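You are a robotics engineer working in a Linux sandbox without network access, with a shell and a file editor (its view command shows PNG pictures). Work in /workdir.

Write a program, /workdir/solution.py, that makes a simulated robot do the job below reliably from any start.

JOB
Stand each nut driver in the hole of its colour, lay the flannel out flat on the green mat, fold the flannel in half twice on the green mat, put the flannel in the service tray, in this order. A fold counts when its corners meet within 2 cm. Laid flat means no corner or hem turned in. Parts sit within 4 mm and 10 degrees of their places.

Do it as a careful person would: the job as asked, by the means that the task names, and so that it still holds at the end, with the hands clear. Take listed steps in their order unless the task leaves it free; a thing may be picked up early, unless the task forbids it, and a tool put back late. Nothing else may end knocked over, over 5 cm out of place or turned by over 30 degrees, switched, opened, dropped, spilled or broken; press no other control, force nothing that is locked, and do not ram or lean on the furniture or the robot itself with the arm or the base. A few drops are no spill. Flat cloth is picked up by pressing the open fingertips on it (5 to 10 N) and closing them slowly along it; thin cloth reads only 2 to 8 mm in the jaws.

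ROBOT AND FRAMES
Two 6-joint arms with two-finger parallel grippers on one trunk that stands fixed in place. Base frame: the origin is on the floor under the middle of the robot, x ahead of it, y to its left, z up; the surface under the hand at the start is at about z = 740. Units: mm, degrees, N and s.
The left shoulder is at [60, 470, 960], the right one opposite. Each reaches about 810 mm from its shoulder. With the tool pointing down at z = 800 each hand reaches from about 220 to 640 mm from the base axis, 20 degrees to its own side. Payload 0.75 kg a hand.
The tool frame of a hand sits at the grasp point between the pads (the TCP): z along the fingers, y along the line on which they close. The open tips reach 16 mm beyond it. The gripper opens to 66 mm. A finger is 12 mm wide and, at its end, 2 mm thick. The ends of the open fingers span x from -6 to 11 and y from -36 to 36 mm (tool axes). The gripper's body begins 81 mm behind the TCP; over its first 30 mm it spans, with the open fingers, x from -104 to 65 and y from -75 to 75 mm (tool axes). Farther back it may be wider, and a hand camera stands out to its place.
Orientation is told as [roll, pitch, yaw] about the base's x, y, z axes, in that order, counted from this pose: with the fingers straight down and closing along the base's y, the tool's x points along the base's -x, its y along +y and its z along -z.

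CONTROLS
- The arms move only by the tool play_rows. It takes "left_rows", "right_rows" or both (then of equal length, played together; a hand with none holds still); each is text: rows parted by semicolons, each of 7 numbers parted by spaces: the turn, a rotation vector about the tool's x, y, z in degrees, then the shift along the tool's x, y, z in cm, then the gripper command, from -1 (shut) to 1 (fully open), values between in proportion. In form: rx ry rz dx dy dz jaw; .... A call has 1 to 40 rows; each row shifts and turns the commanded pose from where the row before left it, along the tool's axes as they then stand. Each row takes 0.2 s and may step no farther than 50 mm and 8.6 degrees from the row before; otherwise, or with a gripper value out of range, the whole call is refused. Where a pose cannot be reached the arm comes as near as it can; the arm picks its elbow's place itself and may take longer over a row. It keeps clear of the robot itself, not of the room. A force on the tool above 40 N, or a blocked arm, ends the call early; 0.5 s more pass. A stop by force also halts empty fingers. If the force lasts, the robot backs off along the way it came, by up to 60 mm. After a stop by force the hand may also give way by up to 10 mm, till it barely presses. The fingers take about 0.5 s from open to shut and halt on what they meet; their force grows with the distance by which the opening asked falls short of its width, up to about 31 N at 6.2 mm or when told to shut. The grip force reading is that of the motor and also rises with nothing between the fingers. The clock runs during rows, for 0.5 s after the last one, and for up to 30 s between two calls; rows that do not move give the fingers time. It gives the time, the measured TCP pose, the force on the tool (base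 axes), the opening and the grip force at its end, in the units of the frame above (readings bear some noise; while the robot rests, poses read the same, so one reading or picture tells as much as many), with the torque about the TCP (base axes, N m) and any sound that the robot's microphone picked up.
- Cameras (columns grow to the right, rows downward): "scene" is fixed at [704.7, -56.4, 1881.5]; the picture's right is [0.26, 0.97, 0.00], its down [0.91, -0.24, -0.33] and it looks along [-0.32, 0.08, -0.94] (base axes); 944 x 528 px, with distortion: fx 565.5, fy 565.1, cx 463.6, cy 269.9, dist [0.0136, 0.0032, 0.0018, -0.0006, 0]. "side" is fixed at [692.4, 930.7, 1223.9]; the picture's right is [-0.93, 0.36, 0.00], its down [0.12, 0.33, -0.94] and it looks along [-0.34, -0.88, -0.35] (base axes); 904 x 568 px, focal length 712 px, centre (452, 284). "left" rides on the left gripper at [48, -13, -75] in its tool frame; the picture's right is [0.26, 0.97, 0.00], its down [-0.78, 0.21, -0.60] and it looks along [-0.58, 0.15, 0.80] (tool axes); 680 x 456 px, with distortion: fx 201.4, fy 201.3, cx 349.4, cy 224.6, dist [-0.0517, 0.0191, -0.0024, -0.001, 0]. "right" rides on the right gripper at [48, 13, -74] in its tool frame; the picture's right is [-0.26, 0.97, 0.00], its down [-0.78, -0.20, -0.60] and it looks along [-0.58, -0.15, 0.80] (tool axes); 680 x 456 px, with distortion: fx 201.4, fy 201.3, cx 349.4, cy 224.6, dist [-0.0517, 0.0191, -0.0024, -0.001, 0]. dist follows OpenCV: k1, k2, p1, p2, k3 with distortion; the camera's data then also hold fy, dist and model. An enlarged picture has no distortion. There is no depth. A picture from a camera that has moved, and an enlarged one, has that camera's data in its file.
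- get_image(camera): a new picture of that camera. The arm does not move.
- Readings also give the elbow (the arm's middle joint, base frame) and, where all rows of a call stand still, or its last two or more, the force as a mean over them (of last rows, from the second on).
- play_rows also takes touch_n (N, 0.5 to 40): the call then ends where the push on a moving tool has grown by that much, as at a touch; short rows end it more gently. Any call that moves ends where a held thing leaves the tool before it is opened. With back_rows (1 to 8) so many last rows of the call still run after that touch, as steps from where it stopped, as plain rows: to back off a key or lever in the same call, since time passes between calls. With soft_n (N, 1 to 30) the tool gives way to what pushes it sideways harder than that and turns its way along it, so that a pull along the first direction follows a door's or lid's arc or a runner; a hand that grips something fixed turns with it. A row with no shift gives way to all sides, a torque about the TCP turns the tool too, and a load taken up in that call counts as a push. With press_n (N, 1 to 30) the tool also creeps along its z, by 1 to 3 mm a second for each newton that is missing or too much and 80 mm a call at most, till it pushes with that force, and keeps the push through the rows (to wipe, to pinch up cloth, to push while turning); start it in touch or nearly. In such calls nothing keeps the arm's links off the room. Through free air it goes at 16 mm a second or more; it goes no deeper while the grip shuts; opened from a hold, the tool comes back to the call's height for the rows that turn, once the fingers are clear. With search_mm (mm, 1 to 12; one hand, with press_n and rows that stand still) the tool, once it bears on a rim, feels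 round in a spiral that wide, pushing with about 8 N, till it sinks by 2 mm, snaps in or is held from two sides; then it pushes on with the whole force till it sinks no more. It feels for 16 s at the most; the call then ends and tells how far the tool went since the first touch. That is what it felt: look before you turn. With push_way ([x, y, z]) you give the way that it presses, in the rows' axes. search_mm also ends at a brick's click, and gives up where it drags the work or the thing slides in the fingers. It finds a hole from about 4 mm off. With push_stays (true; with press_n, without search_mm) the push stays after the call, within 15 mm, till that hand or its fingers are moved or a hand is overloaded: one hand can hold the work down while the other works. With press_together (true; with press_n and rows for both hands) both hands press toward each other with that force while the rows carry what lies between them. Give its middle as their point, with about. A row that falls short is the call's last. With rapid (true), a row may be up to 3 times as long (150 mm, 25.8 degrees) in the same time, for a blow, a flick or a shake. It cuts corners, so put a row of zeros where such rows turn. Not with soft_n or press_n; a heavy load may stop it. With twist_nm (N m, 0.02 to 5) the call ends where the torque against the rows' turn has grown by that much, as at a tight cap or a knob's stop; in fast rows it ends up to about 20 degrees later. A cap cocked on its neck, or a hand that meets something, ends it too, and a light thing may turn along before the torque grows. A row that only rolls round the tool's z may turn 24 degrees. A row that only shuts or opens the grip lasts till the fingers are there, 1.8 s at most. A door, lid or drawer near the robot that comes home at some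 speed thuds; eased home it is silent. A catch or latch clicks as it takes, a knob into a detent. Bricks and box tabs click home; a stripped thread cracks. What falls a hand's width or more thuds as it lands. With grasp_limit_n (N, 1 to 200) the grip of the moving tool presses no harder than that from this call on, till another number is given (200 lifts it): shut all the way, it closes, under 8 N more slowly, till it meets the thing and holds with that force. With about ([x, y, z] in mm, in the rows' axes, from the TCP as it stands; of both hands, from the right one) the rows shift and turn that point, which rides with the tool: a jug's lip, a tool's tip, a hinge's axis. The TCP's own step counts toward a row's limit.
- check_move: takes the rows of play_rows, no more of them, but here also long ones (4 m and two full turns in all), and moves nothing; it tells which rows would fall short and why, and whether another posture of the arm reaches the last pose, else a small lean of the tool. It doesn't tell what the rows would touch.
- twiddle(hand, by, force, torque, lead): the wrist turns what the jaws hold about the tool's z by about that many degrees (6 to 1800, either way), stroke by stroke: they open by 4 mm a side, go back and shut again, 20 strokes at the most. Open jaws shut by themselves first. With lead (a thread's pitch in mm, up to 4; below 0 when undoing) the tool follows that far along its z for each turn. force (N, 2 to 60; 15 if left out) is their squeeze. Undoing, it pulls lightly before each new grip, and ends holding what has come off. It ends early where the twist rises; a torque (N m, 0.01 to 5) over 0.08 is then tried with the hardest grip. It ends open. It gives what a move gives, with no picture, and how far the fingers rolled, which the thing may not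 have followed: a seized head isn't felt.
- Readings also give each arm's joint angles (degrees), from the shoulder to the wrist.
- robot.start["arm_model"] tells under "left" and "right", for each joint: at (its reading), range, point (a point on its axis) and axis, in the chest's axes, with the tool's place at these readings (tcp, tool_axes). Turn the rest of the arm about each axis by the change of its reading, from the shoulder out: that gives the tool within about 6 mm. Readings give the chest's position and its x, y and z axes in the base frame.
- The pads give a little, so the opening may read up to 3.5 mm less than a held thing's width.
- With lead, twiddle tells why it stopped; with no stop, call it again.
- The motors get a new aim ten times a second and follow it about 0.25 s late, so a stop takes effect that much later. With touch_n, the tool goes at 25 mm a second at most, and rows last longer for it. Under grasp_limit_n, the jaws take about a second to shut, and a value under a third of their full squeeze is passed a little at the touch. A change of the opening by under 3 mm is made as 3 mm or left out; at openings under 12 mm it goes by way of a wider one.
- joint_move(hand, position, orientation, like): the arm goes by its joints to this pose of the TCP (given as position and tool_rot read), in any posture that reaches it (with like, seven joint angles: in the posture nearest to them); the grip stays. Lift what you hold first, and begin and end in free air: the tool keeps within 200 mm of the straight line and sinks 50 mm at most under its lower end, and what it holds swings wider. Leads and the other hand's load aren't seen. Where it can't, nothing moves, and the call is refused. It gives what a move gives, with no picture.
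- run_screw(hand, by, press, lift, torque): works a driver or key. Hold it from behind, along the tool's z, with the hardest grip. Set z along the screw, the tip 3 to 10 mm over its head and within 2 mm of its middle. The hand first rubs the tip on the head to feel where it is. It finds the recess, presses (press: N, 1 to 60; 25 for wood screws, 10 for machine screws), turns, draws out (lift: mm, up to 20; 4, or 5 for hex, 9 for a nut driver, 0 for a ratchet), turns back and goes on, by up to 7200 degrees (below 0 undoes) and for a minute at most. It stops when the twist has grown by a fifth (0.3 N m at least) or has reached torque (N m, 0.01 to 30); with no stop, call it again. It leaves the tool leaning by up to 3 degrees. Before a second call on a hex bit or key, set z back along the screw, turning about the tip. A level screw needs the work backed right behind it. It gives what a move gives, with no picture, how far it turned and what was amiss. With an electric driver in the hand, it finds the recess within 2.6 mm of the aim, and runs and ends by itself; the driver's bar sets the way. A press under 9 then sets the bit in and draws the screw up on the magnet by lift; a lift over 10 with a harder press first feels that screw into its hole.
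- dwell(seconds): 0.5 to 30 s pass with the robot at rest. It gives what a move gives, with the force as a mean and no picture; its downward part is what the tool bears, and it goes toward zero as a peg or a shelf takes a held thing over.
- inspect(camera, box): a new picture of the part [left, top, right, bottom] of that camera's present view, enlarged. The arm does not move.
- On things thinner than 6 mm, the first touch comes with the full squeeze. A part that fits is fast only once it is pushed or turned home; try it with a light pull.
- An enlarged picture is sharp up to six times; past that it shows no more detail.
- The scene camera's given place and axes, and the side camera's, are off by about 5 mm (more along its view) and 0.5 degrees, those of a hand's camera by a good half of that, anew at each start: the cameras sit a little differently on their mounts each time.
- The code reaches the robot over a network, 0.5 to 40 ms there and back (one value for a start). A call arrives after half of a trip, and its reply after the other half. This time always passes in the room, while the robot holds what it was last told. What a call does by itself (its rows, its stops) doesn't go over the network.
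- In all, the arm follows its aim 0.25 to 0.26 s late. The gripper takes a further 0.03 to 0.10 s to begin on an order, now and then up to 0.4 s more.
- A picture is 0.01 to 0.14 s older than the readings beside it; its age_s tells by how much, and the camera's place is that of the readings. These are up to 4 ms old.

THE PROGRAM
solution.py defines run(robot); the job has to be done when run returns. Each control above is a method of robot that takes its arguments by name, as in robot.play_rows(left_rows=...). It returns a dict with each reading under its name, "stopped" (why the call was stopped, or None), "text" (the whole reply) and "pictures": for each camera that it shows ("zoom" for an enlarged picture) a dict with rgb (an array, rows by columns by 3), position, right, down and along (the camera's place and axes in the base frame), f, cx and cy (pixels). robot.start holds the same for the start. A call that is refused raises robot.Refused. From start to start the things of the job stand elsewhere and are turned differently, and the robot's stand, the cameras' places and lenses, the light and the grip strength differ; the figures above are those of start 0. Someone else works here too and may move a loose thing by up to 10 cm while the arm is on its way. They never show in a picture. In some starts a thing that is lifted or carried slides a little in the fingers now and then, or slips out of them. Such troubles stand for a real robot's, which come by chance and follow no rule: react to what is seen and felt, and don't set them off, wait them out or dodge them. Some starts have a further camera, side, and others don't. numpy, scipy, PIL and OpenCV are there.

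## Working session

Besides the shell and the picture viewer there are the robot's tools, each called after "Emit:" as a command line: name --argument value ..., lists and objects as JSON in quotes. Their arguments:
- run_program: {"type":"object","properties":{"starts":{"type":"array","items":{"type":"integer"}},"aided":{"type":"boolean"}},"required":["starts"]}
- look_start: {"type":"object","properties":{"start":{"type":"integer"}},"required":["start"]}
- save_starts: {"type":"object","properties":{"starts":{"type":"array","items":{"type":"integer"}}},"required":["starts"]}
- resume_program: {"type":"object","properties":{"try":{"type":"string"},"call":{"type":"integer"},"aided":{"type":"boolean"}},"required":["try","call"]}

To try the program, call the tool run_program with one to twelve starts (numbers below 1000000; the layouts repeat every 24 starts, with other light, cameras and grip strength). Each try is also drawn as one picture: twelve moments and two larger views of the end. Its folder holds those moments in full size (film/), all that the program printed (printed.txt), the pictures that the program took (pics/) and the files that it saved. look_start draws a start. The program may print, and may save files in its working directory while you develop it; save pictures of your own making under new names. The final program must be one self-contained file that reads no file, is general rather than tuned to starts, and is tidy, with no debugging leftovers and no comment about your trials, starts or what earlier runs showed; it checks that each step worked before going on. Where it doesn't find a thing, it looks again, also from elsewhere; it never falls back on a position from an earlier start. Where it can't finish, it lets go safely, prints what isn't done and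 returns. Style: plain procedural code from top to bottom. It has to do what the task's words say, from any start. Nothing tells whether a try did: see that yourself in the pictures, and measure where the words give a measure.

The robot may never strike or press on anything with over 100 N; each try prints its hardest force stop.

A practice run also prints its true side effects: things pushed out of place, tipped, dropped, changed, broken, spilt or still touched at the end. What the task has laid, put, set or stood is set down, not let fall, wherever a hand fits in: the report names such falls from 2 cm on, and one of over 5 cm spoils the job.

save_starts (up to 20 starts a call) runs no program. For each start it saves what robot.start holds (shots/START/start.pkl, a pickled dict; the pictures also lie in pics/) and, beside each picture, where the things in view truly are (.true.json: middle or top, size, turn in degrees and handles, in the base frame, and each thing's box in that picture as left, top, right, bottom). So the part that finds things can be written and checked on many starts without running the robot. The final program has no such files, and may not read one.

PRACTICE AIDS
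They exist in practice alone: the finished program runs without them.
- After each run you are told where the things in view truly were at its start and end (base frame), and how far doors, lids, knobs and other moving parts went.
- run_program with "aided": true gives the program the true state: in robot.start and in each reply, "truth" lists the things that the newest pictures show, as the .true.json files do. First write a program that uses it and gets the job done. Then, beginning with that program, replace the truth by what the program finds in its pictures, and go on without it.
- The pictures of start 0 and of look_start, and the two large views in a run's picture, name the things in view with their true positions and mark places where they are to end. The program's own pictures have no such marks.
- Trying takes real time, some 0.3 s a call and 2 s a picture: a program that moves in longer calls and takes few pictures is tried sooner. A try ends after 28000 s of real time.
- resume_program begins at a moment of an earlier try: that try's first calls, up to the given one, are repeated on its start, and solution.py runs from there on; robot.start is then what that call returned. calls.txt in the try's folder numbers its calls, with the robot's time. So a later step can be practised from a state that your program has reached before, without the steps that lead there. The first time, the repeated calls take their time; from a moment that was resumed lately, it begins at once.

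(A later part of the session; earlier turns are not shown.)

```bash
cd /workdir; cat src/c_landmarks.py src/d_motion.py
```

```text
# ---------------------------------------------------------------- the mat and the holes

COLOURS = {"black": (0.0, 0.0), "blue": (-0.35, 0.5), "green": (-0.5, -0.45),
           "yellow": (0.05, -0.75), "orange": (0.5, -0.6), "red": (0.9, -0.05)}
MAT_SIDES = np.array([[1.0, 0.0], [0.0, 1.0], [-1.0, 0.0], [0.0, -1.0]])


def is_green(rgb):
    shade = tint(rgb)
    return (shade[..., 0] < -0.12) & (shade[..., 1] < -0.05) & (rgb[..., 1] > 30)


def mat_outline(picture):
    """Pixels where the green of the mat meets the bare table, and the outward way at each."""
    image = picture["rgb"].astype(np.float32)
    green = is_green(cv2.GaussianBlur(image, (0, 0), 1.0)).astype(np.uint8)
    green = cv2.morphologyEx(green, cv2.MORPH_OPEN, np.ones((7, 7), np.uint8))
    contours = [c[::5, 0] for c in cv2.findContours(green, cv2.RETR_EXTERNAL, cv2.CHAIN_APPROX_NONE)[0]
                if cv2.contourArea(c) > 1200]
    if not contours:
        return np.zeros((0, 2)), np.zeros((0, 2))
    pixels = np.vstack(contours).astype(float)
    slope = np.gradient(cv2.GaussianBlur(green.astype(np.float32), (0, 0), 3.0))
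    outward = -unit(sample(np.dstack(slope[::-1]), pixels))
    steps = np.arange(-4.0, 4.1, 0.5)
    for _ in range(2):
        profile = sample(image, pixels[:, None] + steps[:, None] * outward[:, None])
        inner, outer = profile[:, :3].mean(1), profile[:, -3:].mean(1)
        rise = outer[:, 0] - inner[:, 0]
        share = (profile[..., 0] - inner[:, :1]) / np.maximum(rise, 1.0)[:, None]
        pixels = pixels + np.clip(4.25 - 0.5 * share.sum(1), -3, 3)[:, None] * outward
    shade = tint(outer)
    good = (is_green(inner) & (rise > 30) & (outer[:, 1] > inner[:, 1])
            & (shade[:, 0] > -0.05) & (shade[:, 0] < 0.4) & (shade[:, 1] > -0.62))
    return pixels[good], outward[good]


def find_mat(camera):
    """The mat's frame (x, y, yaw), with its short side along the frame's x."""
    pixels, outward = mat_outline(camera)
    if len(pixels) < 40:
        return None
    places, ways = outline_on_table(camera, pixels, outward)
    near = (length(places) < 1300) & (places[:, 0] > 0)
    places, ways = places[near], ways[near]
    yaw = np.degrees(np.angle(np.sum((ways[:, 0] + 1j * ways[:, 1]) ** 4))) / 4
    best = (0, None)
    for turn in (yaw, wrap(yaw + 90, 180)):
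        local, normal = to_frame(np.array([0, 0, turn]), places), to_frame(np.array([0, 0, turn]), ways)
        middle, votes = np.zeros(2), 0
        for i in (0, 1):
            side = np.abs(normal[:, i]) > 0.9
            guesses = local[side, i] - np.sign(normal[side, i]) * MAT_HALF[i]
            if len(guesses) == 0:
                return None
            support = (np.abs(guesses[:, None] - guesses) < 12).sum(1)
            middle[i] = np.median(guesses[np.abs(guesses - guesses[support.argmax()]) < 12])
            votes += support.max()
        if votes > best[0]:
            best = (votes, np.r_[about_z(turn)[:2, :2] @ middle, turn])
    return best[1] if best[0] > 40 else None


def outline_on_table(camera, pixels, outward):
    along = outward[:, ::-1] * [-1, 1]
    places, beside, beyond = (meet_level(camera["position"], sight_lines(camera, p), TABLE_Z)[:, :2]
                              for p in (pixels, pixels + along, pixels + outward))
    ways = unit(beside - places)[:, ::-1] * [-1, 1]
    return places, ways * np.sign(np.sum(ways * (beyond - places), 1))[:, None]


def mat_sightings(camera, picture):
    """Sight lines of the uncorrected picture to the mat's sides, with the side of each."""
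    pixels, outward = mat_outline(picture)
    if len(pixels) < 5:
        return np.zeros((0, 3)), np.zeros(0, int)
    places, ways = outline_on_table(camera, pixels, outward)
    match = to_frame(np.array([0, 0, S.mat[2]]), ways) @ MAT_SIDES.T
    side = match.argmax(1)
    miss = np.sum(to_frame(S.mat, places) * MAT_SIDES[side], 1) - MAT_HALF[side % 2]
    good = (match.max(1) > 0.93) & (np.abs(miss) < 0.3 * length(at_height(places, TABLE_Z) - camera["position"]))
    if S.tray is not None:
        rays = sight_lines(camera, pixels)
        for z in (TABLE_Z + 30, RAIL_Z):
            good &= ~within(S.tray, TRAY_OUTSIDE, meet_level(camera["position"], rays, z), 6)
    return sight_lines(picture, pixels)[good], side[good]


def band_mean(view, inner, outer):
    """Mean colour and its scatter in a ring round each cell of a top view."""
    radius = np.hypot(*np.mgrid[-outer:outer + 1, -outer:outer + 1])
    kernel = ((radius >= inner) & (radius <= outer)).astype(np.float32)
    kernel /= kernel.sum()
    mean = cv2.filter2D(view, -1, kernel)
    scatter = cv2.filter2D(view * view, -1, kernel) - mean * mean
    return mean, np.sqrt(np.maximum(scatter.sum(-1), 0))


def ring_middle(camera, guess):
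    """The middle of a coloured ring from its outer edge, or None where too little is seen."""
    middle = np.array(guess[:2], float)
    spokes = direction(np.arange(0, 360, 7.5)).T
    radii = np.arange(RING_RADIUS - 5, RING_RADIUS + 5.1, 0.5)
    image = camera["rgb"].astype(np.float32)
    for _ in range(3):
        points = at_height(middle + radii[:, None] * spokes[:, None], RAIL_Z)
        profile = sample(image, project(camera, points))
        inner, outer = profile[:, :4].mean(1), profile[:, -4:].mean(1)
        paint, wood = np.median(inner, 0), np.median(outer, 0)
        contrast = length(paint - wood)
        good = ((length(inner - paint) < 0.5 * contrast) & (length(outer - wood) < 0.6 * contrast)
                & in_picture(camera, points).all(1))
        if good.sum() < 22 or contrast < 20:
            return None
        span = inner - outer
        share = np.sum((profile - outer[:, None]) * span[:, None], -1) / (length(span)[:, None] ** 2 + 1)
        edge = radii[0] - 0.25 + 0.5 * np.clip(share, -0.1, 1.1).sum(1)
        fit = least_squares(lambda x: np.r_[spokes[good] @ x[:2] + x[2] - edge[good], x[2] - RING_RADIUS],
                            [0, 0, RING_RADIUS], loss="soft_l1", f_scale=0.4)
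        middle += fit.x[:2]
    return middle if abs(fit.x[2] - RING_RADIUS) < 1.5 and np.median(np.abs(fit.fun)) < 0.7 else None


def find_rings(camera, centre, half):
    """The rings round empty holes near a place: a list of (middle, tint)."""
    view, places, _ = top_view(camera, centre, np.add(half, 24), RAIL_Z)
    core, _ = band_mean(view, 0, 3)
    paint, mottle = band_mean(view, 9, 13)
    wood, grain = band_mean(view, 19, 22)
    score = np.minimum(length(paint - wood), 2 * length(paint - core)) / (mottle + 0.5 * grain + 10)
    score[(core.max(-1) > 0.85 * paint.max(-1)) | (wood[..., 0] < wood[..., 2])] = 0
    peaks = np.argwhere((score == ndimage.maximum_filter(score, 31)) & (score > 0.6))
    rings = []
    for i, j in sorted(peaks, key=lambda ij: -score[tuple(ij)])[:12]:
        middle = ring_middle(camera, places[i, j])
        if middle is not None:
            rings.append((middle, tint(paint[i, j]) - tint(wood[i, j]) + [0.25, -0.25]))
    return rings


def colour_cost(shade, colour):
    """How unlike a named colour a tint is; paler and deeper tints of it count little."""
    model = np.array(COLOURS[colour])
    strength = np.clip(shade @ model / (model @ model + 1e-6), 0.55, 2.5)
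    return length(shade - strength[..., None] * model) / np.maximum(strength, 1.0)


def in_one_row(places):
    """Which of these places stand in the best row with the holes' pitch."""
    rows = [np.zeros(len(places), bool)]
    for a in places:
        for b in places:
            if 0.8 < length(b - a) / HOLE_PITCH < 2.2:
                local = to_frame(np.r_[a, heading(b - a)], places)
                rows.append((np.abs(local[:, 1]) < 10) & (np.abs(wrap(local[:, 0], HOLE_PITCH)) < 13))
    return max(rows, key=np.sum)


def tray_frame(places):
    """The tray's frame from its row of holes; its x points away from the robot."""
    middle = np.mean(places, 0)
    out = across(np.linalg.svd(places - middle)[2][0])
    return np.r_[middle, heading(out if out @ middle > 0 else -out)]


# ---------------------------------------------------------------- calibration

def fit_model(views):
    """Fit the arms' models, the cameras' mounts, the mat and the holes to all sightings."""
    names = list(S.holes)
    arm = np.r_[1.2, 0.6, 0.6, 3.0, 2.0, 3.0, [4.0] * 3, [0.4] * 2, [3.0] * 3, [0.3] * 3]
    spread = np.r_[arm, arm, [6.0] * 3, [0.5] * 3]

    def unpack(x):
        model = {"left": x[0:11], "right": x[17:28]}
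        mount = {"left": x[11:17], "right": x[28:34], "scene": x[34:40]}
        return model, mount, x[40:43], dict(zip(names, x[43:].reshape(-1, 2)))

    def misses(x):
        model, mount, mat, holes = unpack(x)
        normals = MAT_SIDES @ about_z(mat[2])[:2, :2].T
        anchors = at_height(mat[:2] + normals * np.tile(MAT_HALF, 2)[:, None], TABLE_Z)
        runs = at_height(normals[:, ::-1] * [-1, 1], 0)
        out = [0.6 * x[:40] / spread]
        for view in views:
            rotation, shift = camera_error(view.name, view.reading, model.get(view.name), mount[view.name])
            eye = rotation @ view.picture["position"] + shift
            planes = unit(np.cross(anchors - eye, runs))[view.sides]
            sharpness = 200.0 if view.name in HANDS else 500.0
            out.append(sharpness * np.sum(planes * (view.rays @ rotation.T), 1))
            for colour, ray in view.rings.items():
                out.append(3 * sharpness * (unit(at_height(holes[colour], RAIL_Z) - eye) - rotation @ ray))
        return np.concatenate(out)

    x = np.r_[S.model["left"], S.mount["left"], S.model["right"], S.mount["right"], S.mount["scene"],
              S.mat, np.ravel([S.holes[name] for name in names])]
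    for scale in (6.0, 1.0):
        fit = least_squares(misses, x, loss="cauchy", f_scale=scale, x_scale="jac", max_nfev=25, ftol=1e-4)
        x = fit.x
    S.model, S.mount, S.mat, S.holes = unpack(x)
    return np.median(np.abs(fit.fun))


def sight_mat(views):
    for view in views:
        view.rays, view.sides = mat_sightings(corrected(view.name, view.picture, view.reading), view.picture)


def sight_holes(views):
    """Find the rings in all views and name each hole by its colour."""
    holes = []
    for view in views:
        view.rings = {}
        camera = corrected(view.name, view.picture, view.reading)
        if length(at_height(S.tray, RAIL_Z) - camera["position"]) > 2.5 * camera["f"] and view.name in HANDS:
            continue
        for middle, shade in find_rings(camera, S.tray, 200):
            seen = (middle, shade, view, sight_lines(view.picture, project(camera, at_height(middle, RAIL_Z)))[0])
            same = [hole for hole in holes if length(hole[0][0] - middle) < 20]
            same[0].append(seen) if same else holes.append([seen])
    holes = sorted(holes, key=len, reverse=True)
    places = np.array([np.median([seen[0] for seen in hole], 0) for hole in holes])
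    kept = np.flatnonzero(in_one_row(places))[:len(COLOURS)]
    S.holes = {}
    if len(kept) < len(COLOURS):
        return
    cost = [[np.mean([colour_cost(seen[1], colour) for seen in holes[i]]) for colour in COLOURS] for i in kept]
    for i, colour in zip(kept[np.argsort(linear_sum_assignment(cost)[1])], COLOURS):
        S.holes[colour] = places[i]
        for _, _, view, ray in holes[i]:
            view.rings[colour] = ray


# ---------------------------------------------------------------- moving the arms
# The joints stick: each comes to rest short of its command. So the command leads the wanted
# angle in the direction of travel, by a lag that is learned on the way.

USUAL_LAG = np.array([[-0.25, -1.0, -0.7, -0.5, -0.35, -0.6], [0.25, 0.3, 0.7, 0.5, 0.35, 0.6]])
GRIPPER_CORNERS = np.array([[5, -36, 16], [5, 36, 16], [65, -45, -81], [65, 45, -81], [0, -75, -81],
                            [0, 75, -81], [-104, -25, -81], [-104, 25, -81], [-55, 0, -70], [0, 0, -40]], float)
TRAVEL_Z = 915.0


def read_pose(reply, hand):
    axes = Rotation.from_euler("xyz", reply[hand + "_tool_rot"], degrees=True).as_matrix() @ FINGERS_DOWN
    return np.array(reply[hand + "_position"], float), axes


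def note(reply):
    S.last = reply
    for hand in HANDS:
        rounded = np.delete(reply[hand + "_joint angles"], 2) * JOINT_SIGN[hand]
        S.reading[hand] = solve_near(hand, *read_pose(reply, hand), rounded, TCP, 3.0, AS_READ)


def begin(robot):
    S.robot = robot
    S.model = {hand: np.zeros(11) for hand in HANDS}
    S.mount = {name: np.zeros(6) for name in HANDS + ("scene",)}
    S.reading, S.holes, S.tray, S.standing = {}, {}, None, set()
    note(robot.start)
    S.goal = dict(S.reading)
    S.command = {hand: read_pose(robot.start, hand) for hand in HANDS}
    S.lead = {hand: np.zeros(6) for hand in HANDS}
    S.lag = {hand: USUAL_LAG.copy() for hand in HANDS}
    S.opening = {hand: FULLY_OPEN for hand in HANDS}
    S.adrift = {hand: True for hand in HANDS}
    S.lens = {"scene": robot.start["pictures"]["scene"]}
    for hand in HANDS:
        place, axes = S.command[hand]
        S.lens[hand] = shifted(robot.start["pictures"][hand], axes.T, -axes.T @ place)


def width(hand):
    return S.last[hand + "_width"]


def now_at(hand, point=TIP):
    return tool_pose(hand, S.reading[hand], point)


def aimed_at(hand, point=TIP):
    return tool_pose(hand, S.goal[hand], point)


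def play(commands, openings, **options):
    """Play commanded joint angles as rows; returns why the robot stopped early, or None."""
    rows = {hand: [] for hand in commands}
    poses = {hand: [S.command[hand]] for hand in commands}
    for i in range(len(next(iter(commands.values())))):
        aims = {hand: tool_pose(hand, commands[hand][i], TCP, AS_READ) for hand in commands}
        moves = {hand: (aims[hand][0] - poses[hand][-1][0], turn_of(poses[hand][-1][1].T @ aims[hand][1]))
                 for hand in commands}
        parts = max(int(max(length(shift) / 49.5, length(turn) / 8.5)) + 1 for shift, turn in moves.values())
        for hand, (shift, turn) in moves.items():
            for _ in range(parts):
                place, axes = poses[hand][-1]
                jaw = 2 * openings[hand][i] / FULLY_OPEN - 1
                rows[hand].append(" ".join("%.4f" % v for v in (*turn / parts, *axes.T @ shift / parts / 10, jaw)))
                poses[hand].append((place + shift / parts, axes @ turned(turn / parts)))
    for first in range(0, len(rows[hand]), 40):
        texts = {hand + "_rows": "; ".join(rows[hand][first:first + 40]) for hand in commands}
        note(S.robot.play_rows(**texts, **options))
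        stopped = S.last["stopped"] or ("fell short" if "short" in S.last["text"] else None)
        for hand in commands:
            S.command[hand] = poses[hand][min(first + 40, len(rows[hand]))]
            S.opening[hand] = openings[hand][-1]
        if stopped or "press_n" in options:
            for hand in commands:
                axes = S.command[hand][1]
                S.goal[hand] = S.reading[hand]
                place, read_axes = tool_pose(hand, S.goal[hand] + S.lead[hand], TCP, AS_READ)
                S.command[hand] = (place, axes if length(turn_of(axes.T @ read_axes)) < 3 else read_axes)
                S.adrift[hand] = True
        report(commands, len(rows[hand]), options, stopped)  # DEV
        if stopped:
            return stopped
    return None


def follow(paths, opening=None, **options):
    """Move through joint angles, one row each, the hands together."""
    count = max(len(path) for path in paths.values())
    commands, openings = {}, {}
    for hand, path in paths.items():
        commands[hand] = []
        for q in list(path) + [path[-1]] * (count - len(path)):
            if np.abs(q - S.goal[hand]).max() > 1e-6:
                S.lead[hand] = np.clip(S.lead[hand] + 8 * (q - S.goal[hand]), *S.lag[hand])
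            S.goal[hand] = q
            commands[hand].append(q + S.lead[hand])
        openings[hand] = np.broadcast_to(S.opening[hand] if opening is None else opening, count)
    return play(commands, openings, **options)


def anchor(hand):
    """In free air, set the command afresh after a stop has left it unknown."""
    if not S.adrift[hand]:
        return
    q = S.reading[hand] + S.lead[hand]
    place, axes = tool_pose(hand, q, TCP, AS_READ)
    angles = Rotation.from_matrix(axes @ FINGERS_DOWN).as_euler("xyz", degrees=True)
    try:
        note(S.robot.joint_move(hand=hand, position=place.tolist(), orientation=angles.tolist(),
                                like=np.insert(q * JOINT_SIGN[hand], 2, 0.0).tolist()))
    except S.robot.Refused as refusal:
        log("anchor refused", refusal)  # DEV
        return
    S.goal[hand], S.command[hand], S.adrift[hand] = q - S.lead[hand], (place, axes), False
    report([hand], 0, {"anchor": 1}, S.last["stopped"])  # DEV


def settle(hands, tolerance=2.0, point=TIP):
    """In free air, nudge the joints that are off until the tool has come to where it is wanted."""
    for turn in range(4):
        commands = {}
        for hand in hands:
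            if np.abs(S.goal[hand] - S.reading[hand]).max() > 3:
                S.goal[hand] = solve_near(hand, *aimed_at(hand, point), S.reading[hand], point)
            miss, lead, lag = S.goal[hand] - S.reading[hand], S.lead[hand], S.lag[hand]
            pushing = np.array([lead <= lag[0] + 1e-6, lead >= lag[1] - 1e-6])
            if turn == 0 and not S.adrift[hand]:
                lag[:] = np.sort(np.clip(lag + 0.4 * miss * pushing, USUAL_LAG - 1.2, USUAL_LAG + 1.2), 0)
            place = now_at(hand, point)[0]
            if length(place - aimed_at(hand, point)[0]) > tolerance:
                _, _, spins, points = arm_chain(hand, S.reading[hand])
                matters = np.radians(np.abs(miss)) * length(np.cross(spins, place - points)) > 0.4 * tolerance
                middle, half = lag.mean(0), 0.4 * (lag[1] - lag[0])
                nudged = np.where(miss > 0, np.maximum(lead + 0.8 * miss, middle + half),
                                  np.minimum(lead + 0.8 * miss, middle - half))
                S.lead[hand] = np.where(matters, nudged, lead)
                if matters.any():
                    commands[hand] = [S.goal[hand] + S.lead[hand]]
        if not commands or play(commands, {hand: [S.opening[hand]] for hand in commands}):
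            return


def line(hand, start, place, axes=None, point=TIP, step=36.0, count=None):
    """Joint angles along a straight line from those at `start`."""
    from_place, from_axes = tool_pose(hand, start, point)
    turn = np.zeros(3) if axes is None else turn_of(from_axes.T @ axes)
    count = count or int(max(length(place - from_place) / step, length(turn) / 6.5)) + 1
    path = [start]
    for share in np.arange(1, count + 1) / count:
        aim = from_place + share * (place - from_place)
        path.append(solve_near(hand, aim, from_axes @ turned(share * turn), path[-1], point))
    return path[1:]


def move(hand, place, axes=None, point=TIP, step=36.0, opening=None, **options):
    return follow({hand: line(hand, S.goal[hand], place, axes, point, step)}, opening, **options)


def headroom(hand, q, load=()):
    """How far the gripper and its load are above the things that stand on the table."""
    place, axes = tool_pose(hand, q)
    points = place + np.vstack([GRIPPER_CORNERS, *load]) @ axes.T
    tops = np.where(points[:, 0] < 175, 845.0, 830.0)
    if S.holes:
        tops[within(S.tray, TRAY_OUTSIDE, points, 60)] = 785.0
        tops[within(S.tray, ((-25, -165), (25, 165)), points, 15)] = RAIL_Z + 8
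        for colour in S.standing:
            tops[length(points[:, :2] - S.holes[colour]) < 42] = 888.0
    return (points[:, 2] - tops).min()


def swing(hand, start, end, load=(), spare=20.0, step=40.0):
    """Joint angles from one posture to another, raised where the gripper would come too low."""
    poses = [tool_pose(hand, start + share * (end - start)) for share in np.linspace(0, 1, 13)]
    count = int(12 * max(max(length(b[0] - a[0]) / step, length(turn_of(a[1].T @ b[1])) / 7.0)
                         for a, b in zip(poses, poses[1:]))) + 1
    count = max(count, int(np.abs(end - start).max() / 9) + 1)
    path = start + np.linspace(0, 1, count + 1)[:, None] * (end - start)
    for _ in range(3):
        lack = np.array([max(0.0, spare - headroom(hand, q, load)) for q in path])
        lack[[0, -1]] = 0
        if lack.max() < 2:
            break
        rows = np.arange(len(path))
        lift = np.max(lack[:, None] - 15.0 * np.abs(rows[:, None] - rows), 0).clip(0)
        for i in rows[1:-1]:
            place, axes = tool_pose(hand, path[i])
            path[i] = solve_near(hand, place + lift[i] * UP, axes, path[i], TCP, 1.5)
    return list(path[1:])


def rise(hand, start, z):
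    """Joint angles that take the fingertips straight up to a height, if they are lower."""
    tip = tool_pose(hand, start, TIP)[0]
    return line(hand, start, at_height(tip, z)) if tip[2] < z - 2 else [start]


def travel(hand, end, opening=None, floor=TRAVEL_Z):
    """Take an empty hand up, across and down to a posture."""
    up = rise(hand, S.goal[hand], floor)
    if S.adrift[hand]:
        follow({hand: up})
        anchor(hand)
        up = [S.goal[hand]]
    down = rise(hand, end, floor)[::-1]
    stopped = follow({hand: up + swing(hand, up[-1], down[0]) + down[1:] + [end]}, opening)
    if stopped:
        raise Trouble("the %s arm was stopped on its way: %s" % (hand, stopped))


def nearest_posture(hand, options):
    return min(options, key=lambda q: np.abs(q - S.goal[hand]).sum())


def set_opening(hands, opening, rows=2, **options):
    return follow({hand: [S.goal[hand]] * rows for hand in hands}, opening, **options)


def parking(hand, region):
    """A posture near the shoulder in which the hand hides nothing of a region from above."""
    outline = cv2.convexHull(project(camera_at("scene"), region).astype(np.float32))
    for inward in (0, 25, 50, 75):
        yaw = -inward if hand == "left" else inward
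        place = at_height(SHOULDER[hand][:2] + 190 * direction(yaw), 990)
        q = nearest_posture(hand, postures(hand, place, tool_axes(yaw)))
        position, axes = tool_pose(hand, q)
        pixels = project(camera_at("scene"), position + GRIPPER_CORNERS @ axes.T)
        if all(cv2.pointPolygonTest(outline, tuple(pixel), True) < -4 for pixel in pixels):
            break
    return q


def park(hands, region):
    for hand in hands:
        q = parking(hand, region)
        if np.abs(q - S.goal[hand]).max() > 3:
            travel(hand, q)


def mat_corners(margin=0.0):
    return at_height(from_frame(S.mat, (MAT_HALF + margin) * np.array([[-1, -1], [1, -1], [1, 1], [-1, 1]])), TABLE_Z)


def tray_corners(margin=0.0):
    (x0, y0), (x1, y1) = np.add(TRAY_OUTSIDE, [[-margin], [margin]])
    return at_height(from_frame(S.tray, [[x0, y0], [x1, y0], [x1, y1], [x0, y1]]), TRAY_FLOOR_Z)
```

```bash
cd /workdir; cat src/e_survey.py src/f_drivers.py src/g_standing.py src/y_dev.py dev/m2.py dev/build.py dev/lib.py
```

```text
# ---------------------------------------------------------------- getting to know the workplace

# Where a hand looks from: distance, turn of the arm, height, turn of the tool, lean.
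MAT_VIEWS = ((330, -14, 900, 45, 0), (500, -8, 960, -50, 20), (420, 4, 890, -65, 0),
             (560, 6, 900, 55, 15), (300, 14, 980, -20, 0), (450, 14, 930, 75, 0))
RAIL_VIEWS = ((-110, -70, 930, 25, 5), (-70, 0, 900, -10, 15), (-110, 70, 930, -35, 5))


def add_view(views, name):
    picture = S.robot.get_image(camera=name)["pictures"][name]
    views.append(SimpleNamespace(name=name, picture=picture, reading=S.reading.get(name), rings={}))


def look_from(views, hand, place, yaw, lean):
    """Take a calibration picture from this place or, if it is too far, from nearer by."""
    home = SHOULDER[hand][:2]
    for share in (1.0, 0.92, 0.84, 0.76):
        xy = np.clip(home + share * (place[:2] - home), [250, -620], [900, 480])
        options = postures(hand, at_height(xy, place[2]), tool_axes(yaw, lean), margin=3)
        if options:
            travel(hand, max(options, key=lambda q: q[4]), floor=880)
            settle([hand], 8.0)
            add_view(views, hand)
            return


def survey():
    """Find the mat and the holes, and calibrate arms and cameras on them."""
    everywhere = square_round(np.array([480.0, 0.0]), 300, TABLE_Z)
    views = []
    for hand in HANDS:
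        anchor(hand)
    park(HANDS, everywhere)
    for _ in range(3):
        camera = take_picture("scene")
        S.mat = find_mat(camera)
        rings = np.array([middle for middle, _ in find_rings(camera, [550, 0], (400, 750))])
        if S.mat is not None and in_one_row(rings).sum() >= 3:
            break
        park(HANDS, everywhere + [-100, 0, 0])
    else:
        raise Trouble("the mat or the tray is not to be seen")
    S.tray = tray_frame(rings[in_one_row(rings)])
    park(HANDS, mat_corners())
    add_view(views, "scene")
    for attempt in range(3):
        for hand in HANDS:
            middle = np.clip(bearing(hand, S.mat), -52, 52)
            for reach, turn, z, yaw, lean in MAT_VIEWS:
                place = SHOULDER[hand][:2] + (reach - 25 * attempt) * direction(middle + turn)
                look_from(views, hand, at_height(place, z + 25 * attempt), middle + turn + yaw, lean)
            for x, y, z, yaw, lean in RAIL_VIEWS if distance_from(hand, S.tray) < 850 else ():
                place = from_frame(S.tray, [x - 25 * attempt, y])
                look_from(views, hand, at_height(place, z), S.tray[2] + yaw, lean)
            park([hand], everywhere)
        sight_mat(views)
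        fit_model(views)
        sight_mat(views)
        sight_holes(views)
        miss = fit_model(views)
        log("survey", "miss %.2f" % miss, S.mat, S.holes, S.model, S.mount, S.lag)  # DEV
        if S.holes and miss < 0.6:
            S.tray = tray_frame(np.array(list(S.holes.values())))
            return
    raise Trouble("the holes were not found, or the cameras could not be calibrated")


# ---------------------------------------------------------------- the nut drivers

HANDLE_LENGTH, DRIVER_LENGTH, AXIS_HEIGHT = 76.0, 126.0, 10.3
GRIP_TO_TIP = 98.0
HUES = {"red": (-4, 24), "orange": (-50, 20), "yellow": (-86, 17), "green": (-138, 30), "blue": (122, 35)}


def appearance(rgb):
    """Tint with a little of the brightness, so that shadows count less than colours."""
    return np.concatenate([tint(rgb), 0.4 * np.log(rgb.mean(-1, keepdims=True) + 8)], -1)


def looks_like(look, ground, colour):
    strength = length(look[..., :2])
    if colour == "black":
        return ((strength < np.maximum(0.2, 0.6 * length(ground[..., :2])))
                & (look[..., 2] < ground[..., 2] - 0.03) & (ground[..., 2] > 1.6))
    hue, tolerance = HUES[colour]
    return ((np.abs(wrap(np.degrees(np.arctan2(look[..., 1], look[..., 0])) - hue)) < tolerance)
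            & (strength > 0.25) & ((look - ground)[..., :2] @ direction(hue) > 0.08) & (look[..., 2] > 1.6))


def ground_at(xy):
    return TRAY_FLOOR_Z if within(S.tray, TRAY_INSIDE, xy) else TABLE_Z


def handle_guesses(camera, colour, centre, half, z):
    """Where a bar of a handle's size and colour stands out: a list of (score, place, heading)."""
    view, places, _ = top_view(camera, centre, half + 50, z, 2.0)
    look, size, guesses = appearance(view), view.shape[:2], []
    for angle in np.arange(0.0, 180.0, 10.0):
        turn = cv2.getRotationMatrix2D(((size[0] - 1) / 2,) * 2, -angle, 1.0)
        level = cv2.warpAffine(look, turn, size, borderMode=cv2.BORDER_REPLICATE)
        strip, patch = cv2.blur(level, (1, 27)), cv2.blur(level, (9, 3))
        facets = [np.roll(strip, 4 * side, 1) for side in (1, -1)]
        flanks = [np.roll(strip, 9 * side, 1) for side in (1, -1)]
        contrasts = [length(facet - flank) for facet, flank in zip(facets, flanks)]
        contrasts += [1.5 * length(np.roll(patch, 16 * end, 0) - np.roll(patch, 23 * end, 0)) for end in (1, -1)]
        score = (np.min(contrasts, 0) + 0.2 * np.mean(contrasts, 0)) * looks_like(sum(facets) / 2, sum(flanks) / 2, colour)
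        for _ in range(4):
            i, j = np.unravel_index(score.argmax(), size)
            offset = about_z(angle)[:2, :2] @ (2.0 * np.array([i, j]) - size[0] + 1)
            guesses.append((score[i, j], centre[:2] + offset, angle))
            score[max(i - 20, 0):i + 21, max(j - 8, 0):j + 9] = 0
    kept = []
    for guess in sorted(guesses, key=lambda guess: -guess[0]):
        if guess[0] > 0.1 and all(length(guess[1] - other[1]) > 25 for other in kept):
            kept.append(guess)
    return kept


def handle_edge(camera, starts, way, steps, z):
    """How far from these points a handle ends, coming from outside along the steps."""
    points = at_height(starts[:, None] + steps[:, None] * way, z)
    profile = appearance(sample(camera["rgb"].astype(np.float32), project(camera, points)).mean(0))
    change = length(profile - profile[:5].mean(0))
    k = max(1, np.argmax(change > 0.5 * change.max()))
    return np.interp(0.5 * change.max(), change[k - 1:k + 1], steps[k - 1:k + 1])


def find_driver(camera, colour, centre, half):
    """A lying driver: the middle of its handle and the heading of its shaft, or None."""
    z = ground_at(centre) + AXIS_HEIGHT
    found = []
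    for score, middle, angle in handle_guesses(camera, colour, np.asarray(centre, float), half, z):
        for _ in range(3):
            way = direction(angle)
            sides = np.array([[handle_edge(camera, middle + (end * np.arange(6.0, 24, 2))[:, None] * way,
                                           side * across(way), np.arange(22, 3, -0.5), z) for side in (1, -1)]
                              for end in (1, -1)])
            ends = [handle_edge(camera, middle + np.array([[-8], [-7], [7], [8]]) * across(way), end * way,
                                np.arange(53, 24, -0.5), z) for end in (1, -1)]
            aside = (sides[:, 0] - sides[:, 1]) / 2
            middle = middle + aside.mean() * across(way) + (ends[0] - ends[1]) / 2 * way
            angle += np.degrees((aside[0] - aside[1]) / 28)
        shafts = [shaft_contrast(camera, middle, angle + turn, z) for turn in (0, 180)]
        facets, flanks = (appearance(lengthwise(camera, middle, angle, np.arange(-26.0, 18, 2), np.array(lanes), z)).mean((0, 1))
                          for lanes in ([-9.0, -7.5, 7.5, 9.0], [-19.0, 19.0]))
        if S.debug: S.debug(colour, middle, angle, sides.sum(1), sum(ends), aside, shafts, facets, flanks)  # DEV
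        if (19 < sides.sum(1).min() and sides.sum(1).max() < 33 and np.ptp(sides.sum(1)) < 4 and 69 < sum(ends) < 90
                and np.abs(aside).max() < 1.0 and max(shafts) > 0.1 and looks_like(facets, flanks, colour)):
            level = ground_at(middle) + AXIS_HEIGHT
            middle = meet_level(camera["position"], unit(at_height(middle, z) - camera["position"]), level)
            score *= min(max(shafts) - min(shafts), 0.2) * (3 if level > TRAY_FLOOR_Z + AXIS_HEIGHT - 1 else 1)
            found.append(SimpleNamespace(score=score, middle=middle,
                                         heading=wrap(angle if shafts[0] > shafts[1] else angle + 180)))
    return max(found, key=lambda driver: driver.score, default=None)


def lengthwise(camera, middle, angle, along, aside, z):
    """The colours on a grid that lies along a heading."""
    way = direction(angle)
    points = at_height(middle + along[:, None, None] * way + aside[:, None] * across(way), z)
    return sample(camera["rgb"].astype(np.float32), project(camera, points))


def shaft_contrast(camera, middle, angle, z):
    """How much a thin grey rod stands out from the ground beyond this end of a handle."""
    strip = appearance(lengthwise(camera, middle, angle, np.arange(50.0, 82, 2), np.arange(-10.0, 11), z))
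    rod = strip[:, 6:15]
    stands_out = np.minimum(length(rod - strip[:, :2].mean(1, keepdims=True)),
                            length(rod - strip[:, -2:].mean(1, keepdims=True)))
    return np.percentile((stands_out * (length(rod[..., :2]) < 0.45)).max(1), 30)


def grip_geometry(lean):
    """For fingers that touch the ground at this lean: the gripped point and the shaft's way, in the tool."""
    way = np.array([-np.cos(np.radians(lean)), 0, np.sin(np.radians(lean))])
    down = np.array([way[2], 0, -way[0]])
    return np.array([9.0, 0, 16.0]) - (AXIS_HEIGHT - 1.0) * down - 4.0 * way, way


def upright_axes(way, yaw):
    """The tool's axes that hold a shaft straight down, with the fingers pointing toward the yaw."""
    lean = np.degrees(np.arctan2(-way[0], way[2]))
    return tool_axes(yaw, lean) @ about_z(180)


def posture_cost(q):
    near_end = np.maximum(0, 12 - np.minimum(q - JOINT_LOW, JOINT_HIGH - q))
    return near_end.sum() + max(0, 16 - abs(q[4]))


def plan_standing(hand, hole, tip, way, start):
    """The best posture with the shaft's tip just over a hole: (cost, posture), or None."""
    plans = []
    for turn in range(-30, 31, 5):
        axes = upright_axes(way, S.tray[2] + turn)
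        before = at_height(hole - 50 * direction(S.tray[2]), RAIL_Z + 35)
        for q in postures(hand, at_height(hole, RAIL_Z + 12), axes, tip, 2):
            ends = [p for place in (before, at_height(hole, TRAY_FLOOR_Z))
                    for p in postures(hand, place, axes, tip, 2) if np.abs(p - q).max() < 60]
            if len(ends) == 2:
                cost = max(posture_cost(p) for p in ends + [q]) + 0.15 * abs(turn)
                plans.append((cost + 0.02 * np.abs(q - start)[3:].sum(), q))
    return min(plans, key=lambda plan: plan[0], default=None)


def grip_place(driver):
    return driver.middle + at_height(direction(driver.heading), 0) * (DRIVER_LENGTH - GRIP_TO_TIP - HANDLE_LENGTH / 2)


def plan_driver(driver, hole, hands=HANDS):
    """The hand, lean and posture with which a driver is best picked up to be stood in a hole."""
    place, plans = grip_place(driver), []
    for hand in hands:
        for lean in (26, 22, 30, 34, 18):
            point, way = grip_geometry(lean)
            for q in postures(hand, place, tool_axes(driver.heading, lean), point, 1):
                standing = plan_standing(hand, hole, point + GRIP_TO_TIP * way, way, q)
                if standing:
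                    cost = standing[0] + 0.5 * posture_cost(q) + 0.4 * abs(lean - 26) + 0.02 * distance_from(hand, place)
                    plans.append(SimpleNamespace(cost=cost, hand=hand, lean=lean, point=point, way=way, place=place,
                                                 axes=tool_axes(driver.heading, lean), posture=q))
    return min(plans, key=lambda plan: plan.cost, default=None)


def search_driver(colour):
    """Look for a lying driver from above, then with the hands."""
    middle = from_frame(S.tray, [-130, 0])
    park(HANDS, tray_corners(60))
    driver = find_driver(take_close_up("scene", tray_corners(30)), colour, middle, 190)
    return driver


def pick_up_driver(colour):
    """Grip a driver by its handle and lift it; returns the plan of the grip, or None."""
    driver = S.lying.get(colour)
    for _ in range(4):
        driver = driver or search_driver(colour)
        plan = driver and plan_driver(driver, S.holes[colour])
        if not plan:
            return None
        hand = plan.hand
        park([other for other in HANDS if other != hand], mat_corners())
        above = line(hand, plan.posture, plan.place + 65 * UP, point=plan.point)[-1]
        travel(hand, above, FULLY_OPEN, 835)
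        camera = take_picture(hand)
        expected, driver = driver, find_driver(camera, colour, driver.middle, 50)
        log("look", colour, expected, driver)  # DEV
        if driver and length(driver.middle - expected.middle) < 12 and abs(wrap(driver.heading - expected.heading)) < 10:
            break
        driver = driver or find_driver(camera, colour, expected.middle, 170)
    else:
        return None
    S.lying.pop(colour, None)
    place, axes = grip_place(driver), tool_axes(driver.heading, plan.lean)
    move(hand, place + 28 * UP, axes, plan.point, 12, 38.0)
    settle([hand], 2.0, plan.point)
    if move(hand, place, axes, plan.point, 5, touch_n=14):
        log("touched", now_at(hand, plan.point)[0] - place)  # DEV
    set_opening([hand], 0.0, 1)
    set_opening([hand], 0.0, 2)
    place, axes = now_at(hand, TCP)
    plan.way = axes.T @ at_height(direction(driver.heading), 0)
    plan.tip = axes.T @ (driver.middle + (DRIVER_LENGTH - HANDLE_LENGTH / 2) * (axes @ plan.way) - place)
    plan.way[1] = plan.tip[1] = 0.0
    log("gripped", plan.way * 100, plan.tip)  # DEV
    move(hand, aimed_at(hand)[0] + 50 * UP, step=15)
    return plan if holds_driver(hand) else None


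def holds_driver(hand):
    return 15 < width(hand) < 27


def stand_driver(colour, plan):
    hand, hole, tip = plan.hand, S.holes[colour], plan.tip
    S.held = dict(vars(plan), colour=colour)  # DEV
    anchor(hand)
    over = plan_standing(hand, hole, tip, plan.way, S.goal[hand])[1]
    axes = tool_pose(hand, over)[1]
    ready = line(hand, over, at_height(hole - 50 * direction(S.tray[2]), RAIL_Z + 35), axes, tip)[-1]
    follow({hand: swing(hand, S.goal[hand], ready, [tip, tip - DRIVER_LENGTH * plan.way], 12, 30)})
    if not holds_driver(hand):
        return False
    take_close_up(hand, square_round(now_at(hand, tip)[0], 35, RAIL_Z + 40))  # DEV
    move(hand, at_height(hole, RAIL_Z + 14), axes, tip, 10)
    seen = ring_middle(take_close_up(hand, square_round(hole, 35, RAIL_Z)), hole)
    log("ring", colour, hole, None if seen is None else seen - hole)  # DEV
    hole = hole if seen is None else seen
    move(hand, at_height(hole, RAIL_Z + 5), axes, tip, 5)
    settle([hand], 1.5, tip)
    log("tip", now_at(hand, tip)[0] - at_height(hole, RAIL_Z))  # DEV
    move(hand, at_height(hole, RAIL_Z - 47), axes, tip, 5, touch_n=9)
    log("tip", now_at(hand, tip)[0] - at_height(hole, RAIL_Z))  # DEV
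    if now_at(hand, tip)[0][2] > RAIL_Z - 10:
        set_opening([hand], 0.0, 3, press_n=8, search_mm=7, push_way=list(plan.way))
        log("searched tip", now_at(hand, tip)[0] - at_height(hole, RAIL_Z))  # DEV
    if RAIL_Z - 10 > now_at(hand, tip)[0][2] > RAIL_Z - 42:
        move(hand, at_height(now_at(hand, tip)[0], RAIL_Z - 47), None, tip, 5, touch_n=12)
        log("tip", now_at(hand, tip)[0] - at_height(hole, RAIL_Z))  # DEV
    set_opening([hand], 40.0, 2)
    place, axes = aimed_at(hand)
    move(hand, place - 55 * axes[:, 2], step=15)
    take_picture(hand)  # DEV
    S.standing.add(colour)
    return True


#DEVFILE
np.set_printoptions(precision=1, suppress=True, linewidth=250)
T0 = time.time(); S.debug = None
def log(*a):
    with open("log.txt", "a") as f: print(*a, file=f)
def report(hands, n, options, stopped):
    r = S.last
    log("[%4.0f %6.1f] n%d" % (time.time() - T0, r["t"], n), {k: v for k, v in options.items() if k != "push_way"} or "",
        *["| %s %s e%s q%s F%s w%.1f g%.0f" % (h[0], now_at(h)[0], now_at(h)[0] - aimed_at(h)[0], S.reading[h].round().astype(int), np.round(r[h + "_ft_force"]).astype(int), width(h), r[h + "_grasp_force"]) for h in hands], stopped or "")
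    if stopped or "search_mm" in options: log("      TEXT", " ".join(l for l in r["text"].split("\n") if not l.startswith(("left_", "right_", "chest", "t:")))[:500])
def save_state(name):
    pickle.dump({k: v for k, v in vars(S).items() if k not in ("robot",)}, open(name + ".pkl", "wb"))
    log("STATE", name, "t", S.last["t"])
def load_state(robot, path):
    vars(S).update(pickle.load(open(path, "rb"))); S.robot = robot
def keep(name, obj): pickle.dump(obj, open(name + ".pkl", "wb"))
def show(name, rgb): cv2.imwrite(name + ".jpg", np.clip(rgb, 0, 255).astype(np.uint8)[..., ::-1])


def record(name, camera):
    S.count = getattr(S, "count", 0) + 1
    c = dict(camera); c["rgb"] = cv2.imencode(".jpg", camera["rgb"][..., ::-1], [cv2.IMWRITE_JPEG_QUALITY, 96])[1]
    keep("c%03d_%s" % (S.count, name), dict(camera=c, truth=getattr(S, "truth", None), tray=S.tray, mat=getattr(S, "mat", None), holes=S.holes,
         tool={h: now_at(h, TCP) for h in HANDS}, held=getattr(S, "held", None), t=S.last["t"]))
    log("   pic c%03d_%s" % (S.count, name))


def run(robot):
    begin(robot); survey(); save_state("surveyed")
    park(HANDS, tray_corners(60))
    camera = take_close_up("scene", tray_corners(30))
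    S.lying = {c: find_driver(camera, c, from_frame(S.tray, [-130, 0]), 190) for c in COLOURS}
    log(S.lying)
    for colour in COLOURS:
      for attempt in range(2):
        plan = pick_up_driver(colour)
        if plan and stand_driver(colour, plan): break
        log("FAILED", colour); set_opening(HANDS,40.)
    park(HANDS, tray_corners(60))
    take_close_up("scene", tray_corners(30))
    log("RESULT", [(o['name'][:3],o['centre'][2],o['tilt']) for o in S.truth if 'driver' in o['name']])
    save_state("stood")
import glob,sys,re
# build.py [main.py] -> dev build ; build.py final -> final build
final=len(sys.argv)>1 and sys.argv[1]=='final'
main='/workdir/src/z_run.py' if final or len(sys.argv)<2 else sys.argv[1]
out=''
for f in sorted(glob.glob('/workdir/src/[a-y]_*.py'))+[main]:
    t=open(f).read()
    if final:
        if t.startswith('#DEVFILE'): continue
        t=''.join(l for l in t.splitlines(True) if not l.rstrip().endswith('# DEV'))
    out+=t
out=out.rstrip()+'\n'
compile(out,'solution.py','exec'); open('/workdir/solution.py','w').write(out); print(len(out.splitlines()),'lines')
import glob, json, sys
for f in sorted(glob.glob('/workdir/src/[a-y]_*.py')): exec(compile(open(f).read(), f, 'exec'))
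np.set_printoptions(precision=1, suppress=True, linewidth=200)
def read_pose0(r,h): return np.array(r[h+'_position'],float), Rotation.from_euler('xyz',r[h+'_tool_rot'],degrees=True).as_matrix()@FINGERS_DOWN
def blank(st):
    S.offset={h:np.zeros(6) for h in HANDS}; S.mount={n:np.zeros(6) for n in HANDS+('scene',)}
    S.scene_place=st['pictures']['scene']['position']; S.tray=None; S.work_centre=np.array([450.,0]); S.holes={}
    S.lens_place={}
    for h in HANDS:
        p,R=read_pose0(st,h); S.lens_place[h]=R.T@(st['pictures'][h]['position']-p)
def truth_of(s):
    tj=json.load(open(f'/workdir/shots/{s}/pics/000_scene.true.json'))['things']
    T=np.array([o for o in tj if o['name']=='service tray' and 'centre' in o][0]['centre']); return T,np.array([T[0]+27,T[1]-410,740.])
def blank(st):
    class R: start=st
    begin(R)

def load_pic(f):
    d=pickle.load(open(f,'rb')); d['camera']['rgb']=np.ascontiguousarray(cv2.imdecode(d['camera']['rgb'],1)[...,::-1])
    S.tray=d['tray']; S.mat=d['mat']; S.holes=d['holes']; return SimpleNamespace(**d)
def montage(ims,cols,w,out='/workdir/dev/v.jpg',labels=None):
    ims=[cv2.resize(np.clip(i,0,255).astype(np.uint8)[...,::-1].copy(),(w,int(i.shape[0]*w/i.shape[1])),interpolation=cv2.INTER_AREA) for i in ims]
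    for i,l in zip(ims,labels or []): cv2.putText(i,str(l),(4,14),0,.45,(255,255,255),1)
    h=max(i.shape[0] for i in ims); ims=[np.vstack([i,np.zeros((h-i.shape[0],w,3),np.uint8)]) for i in ims]
    while len(ims)%cols: ims.append(np.zeros((h,w,3),np.uint8))
    cv2.imwrite(out,np.vstack([np.hstack(ims[i:i+cols]) for i in range(0,len(ims),cols)]),[cv2.IMWRITE_JPEG_QUALITY,88])
```

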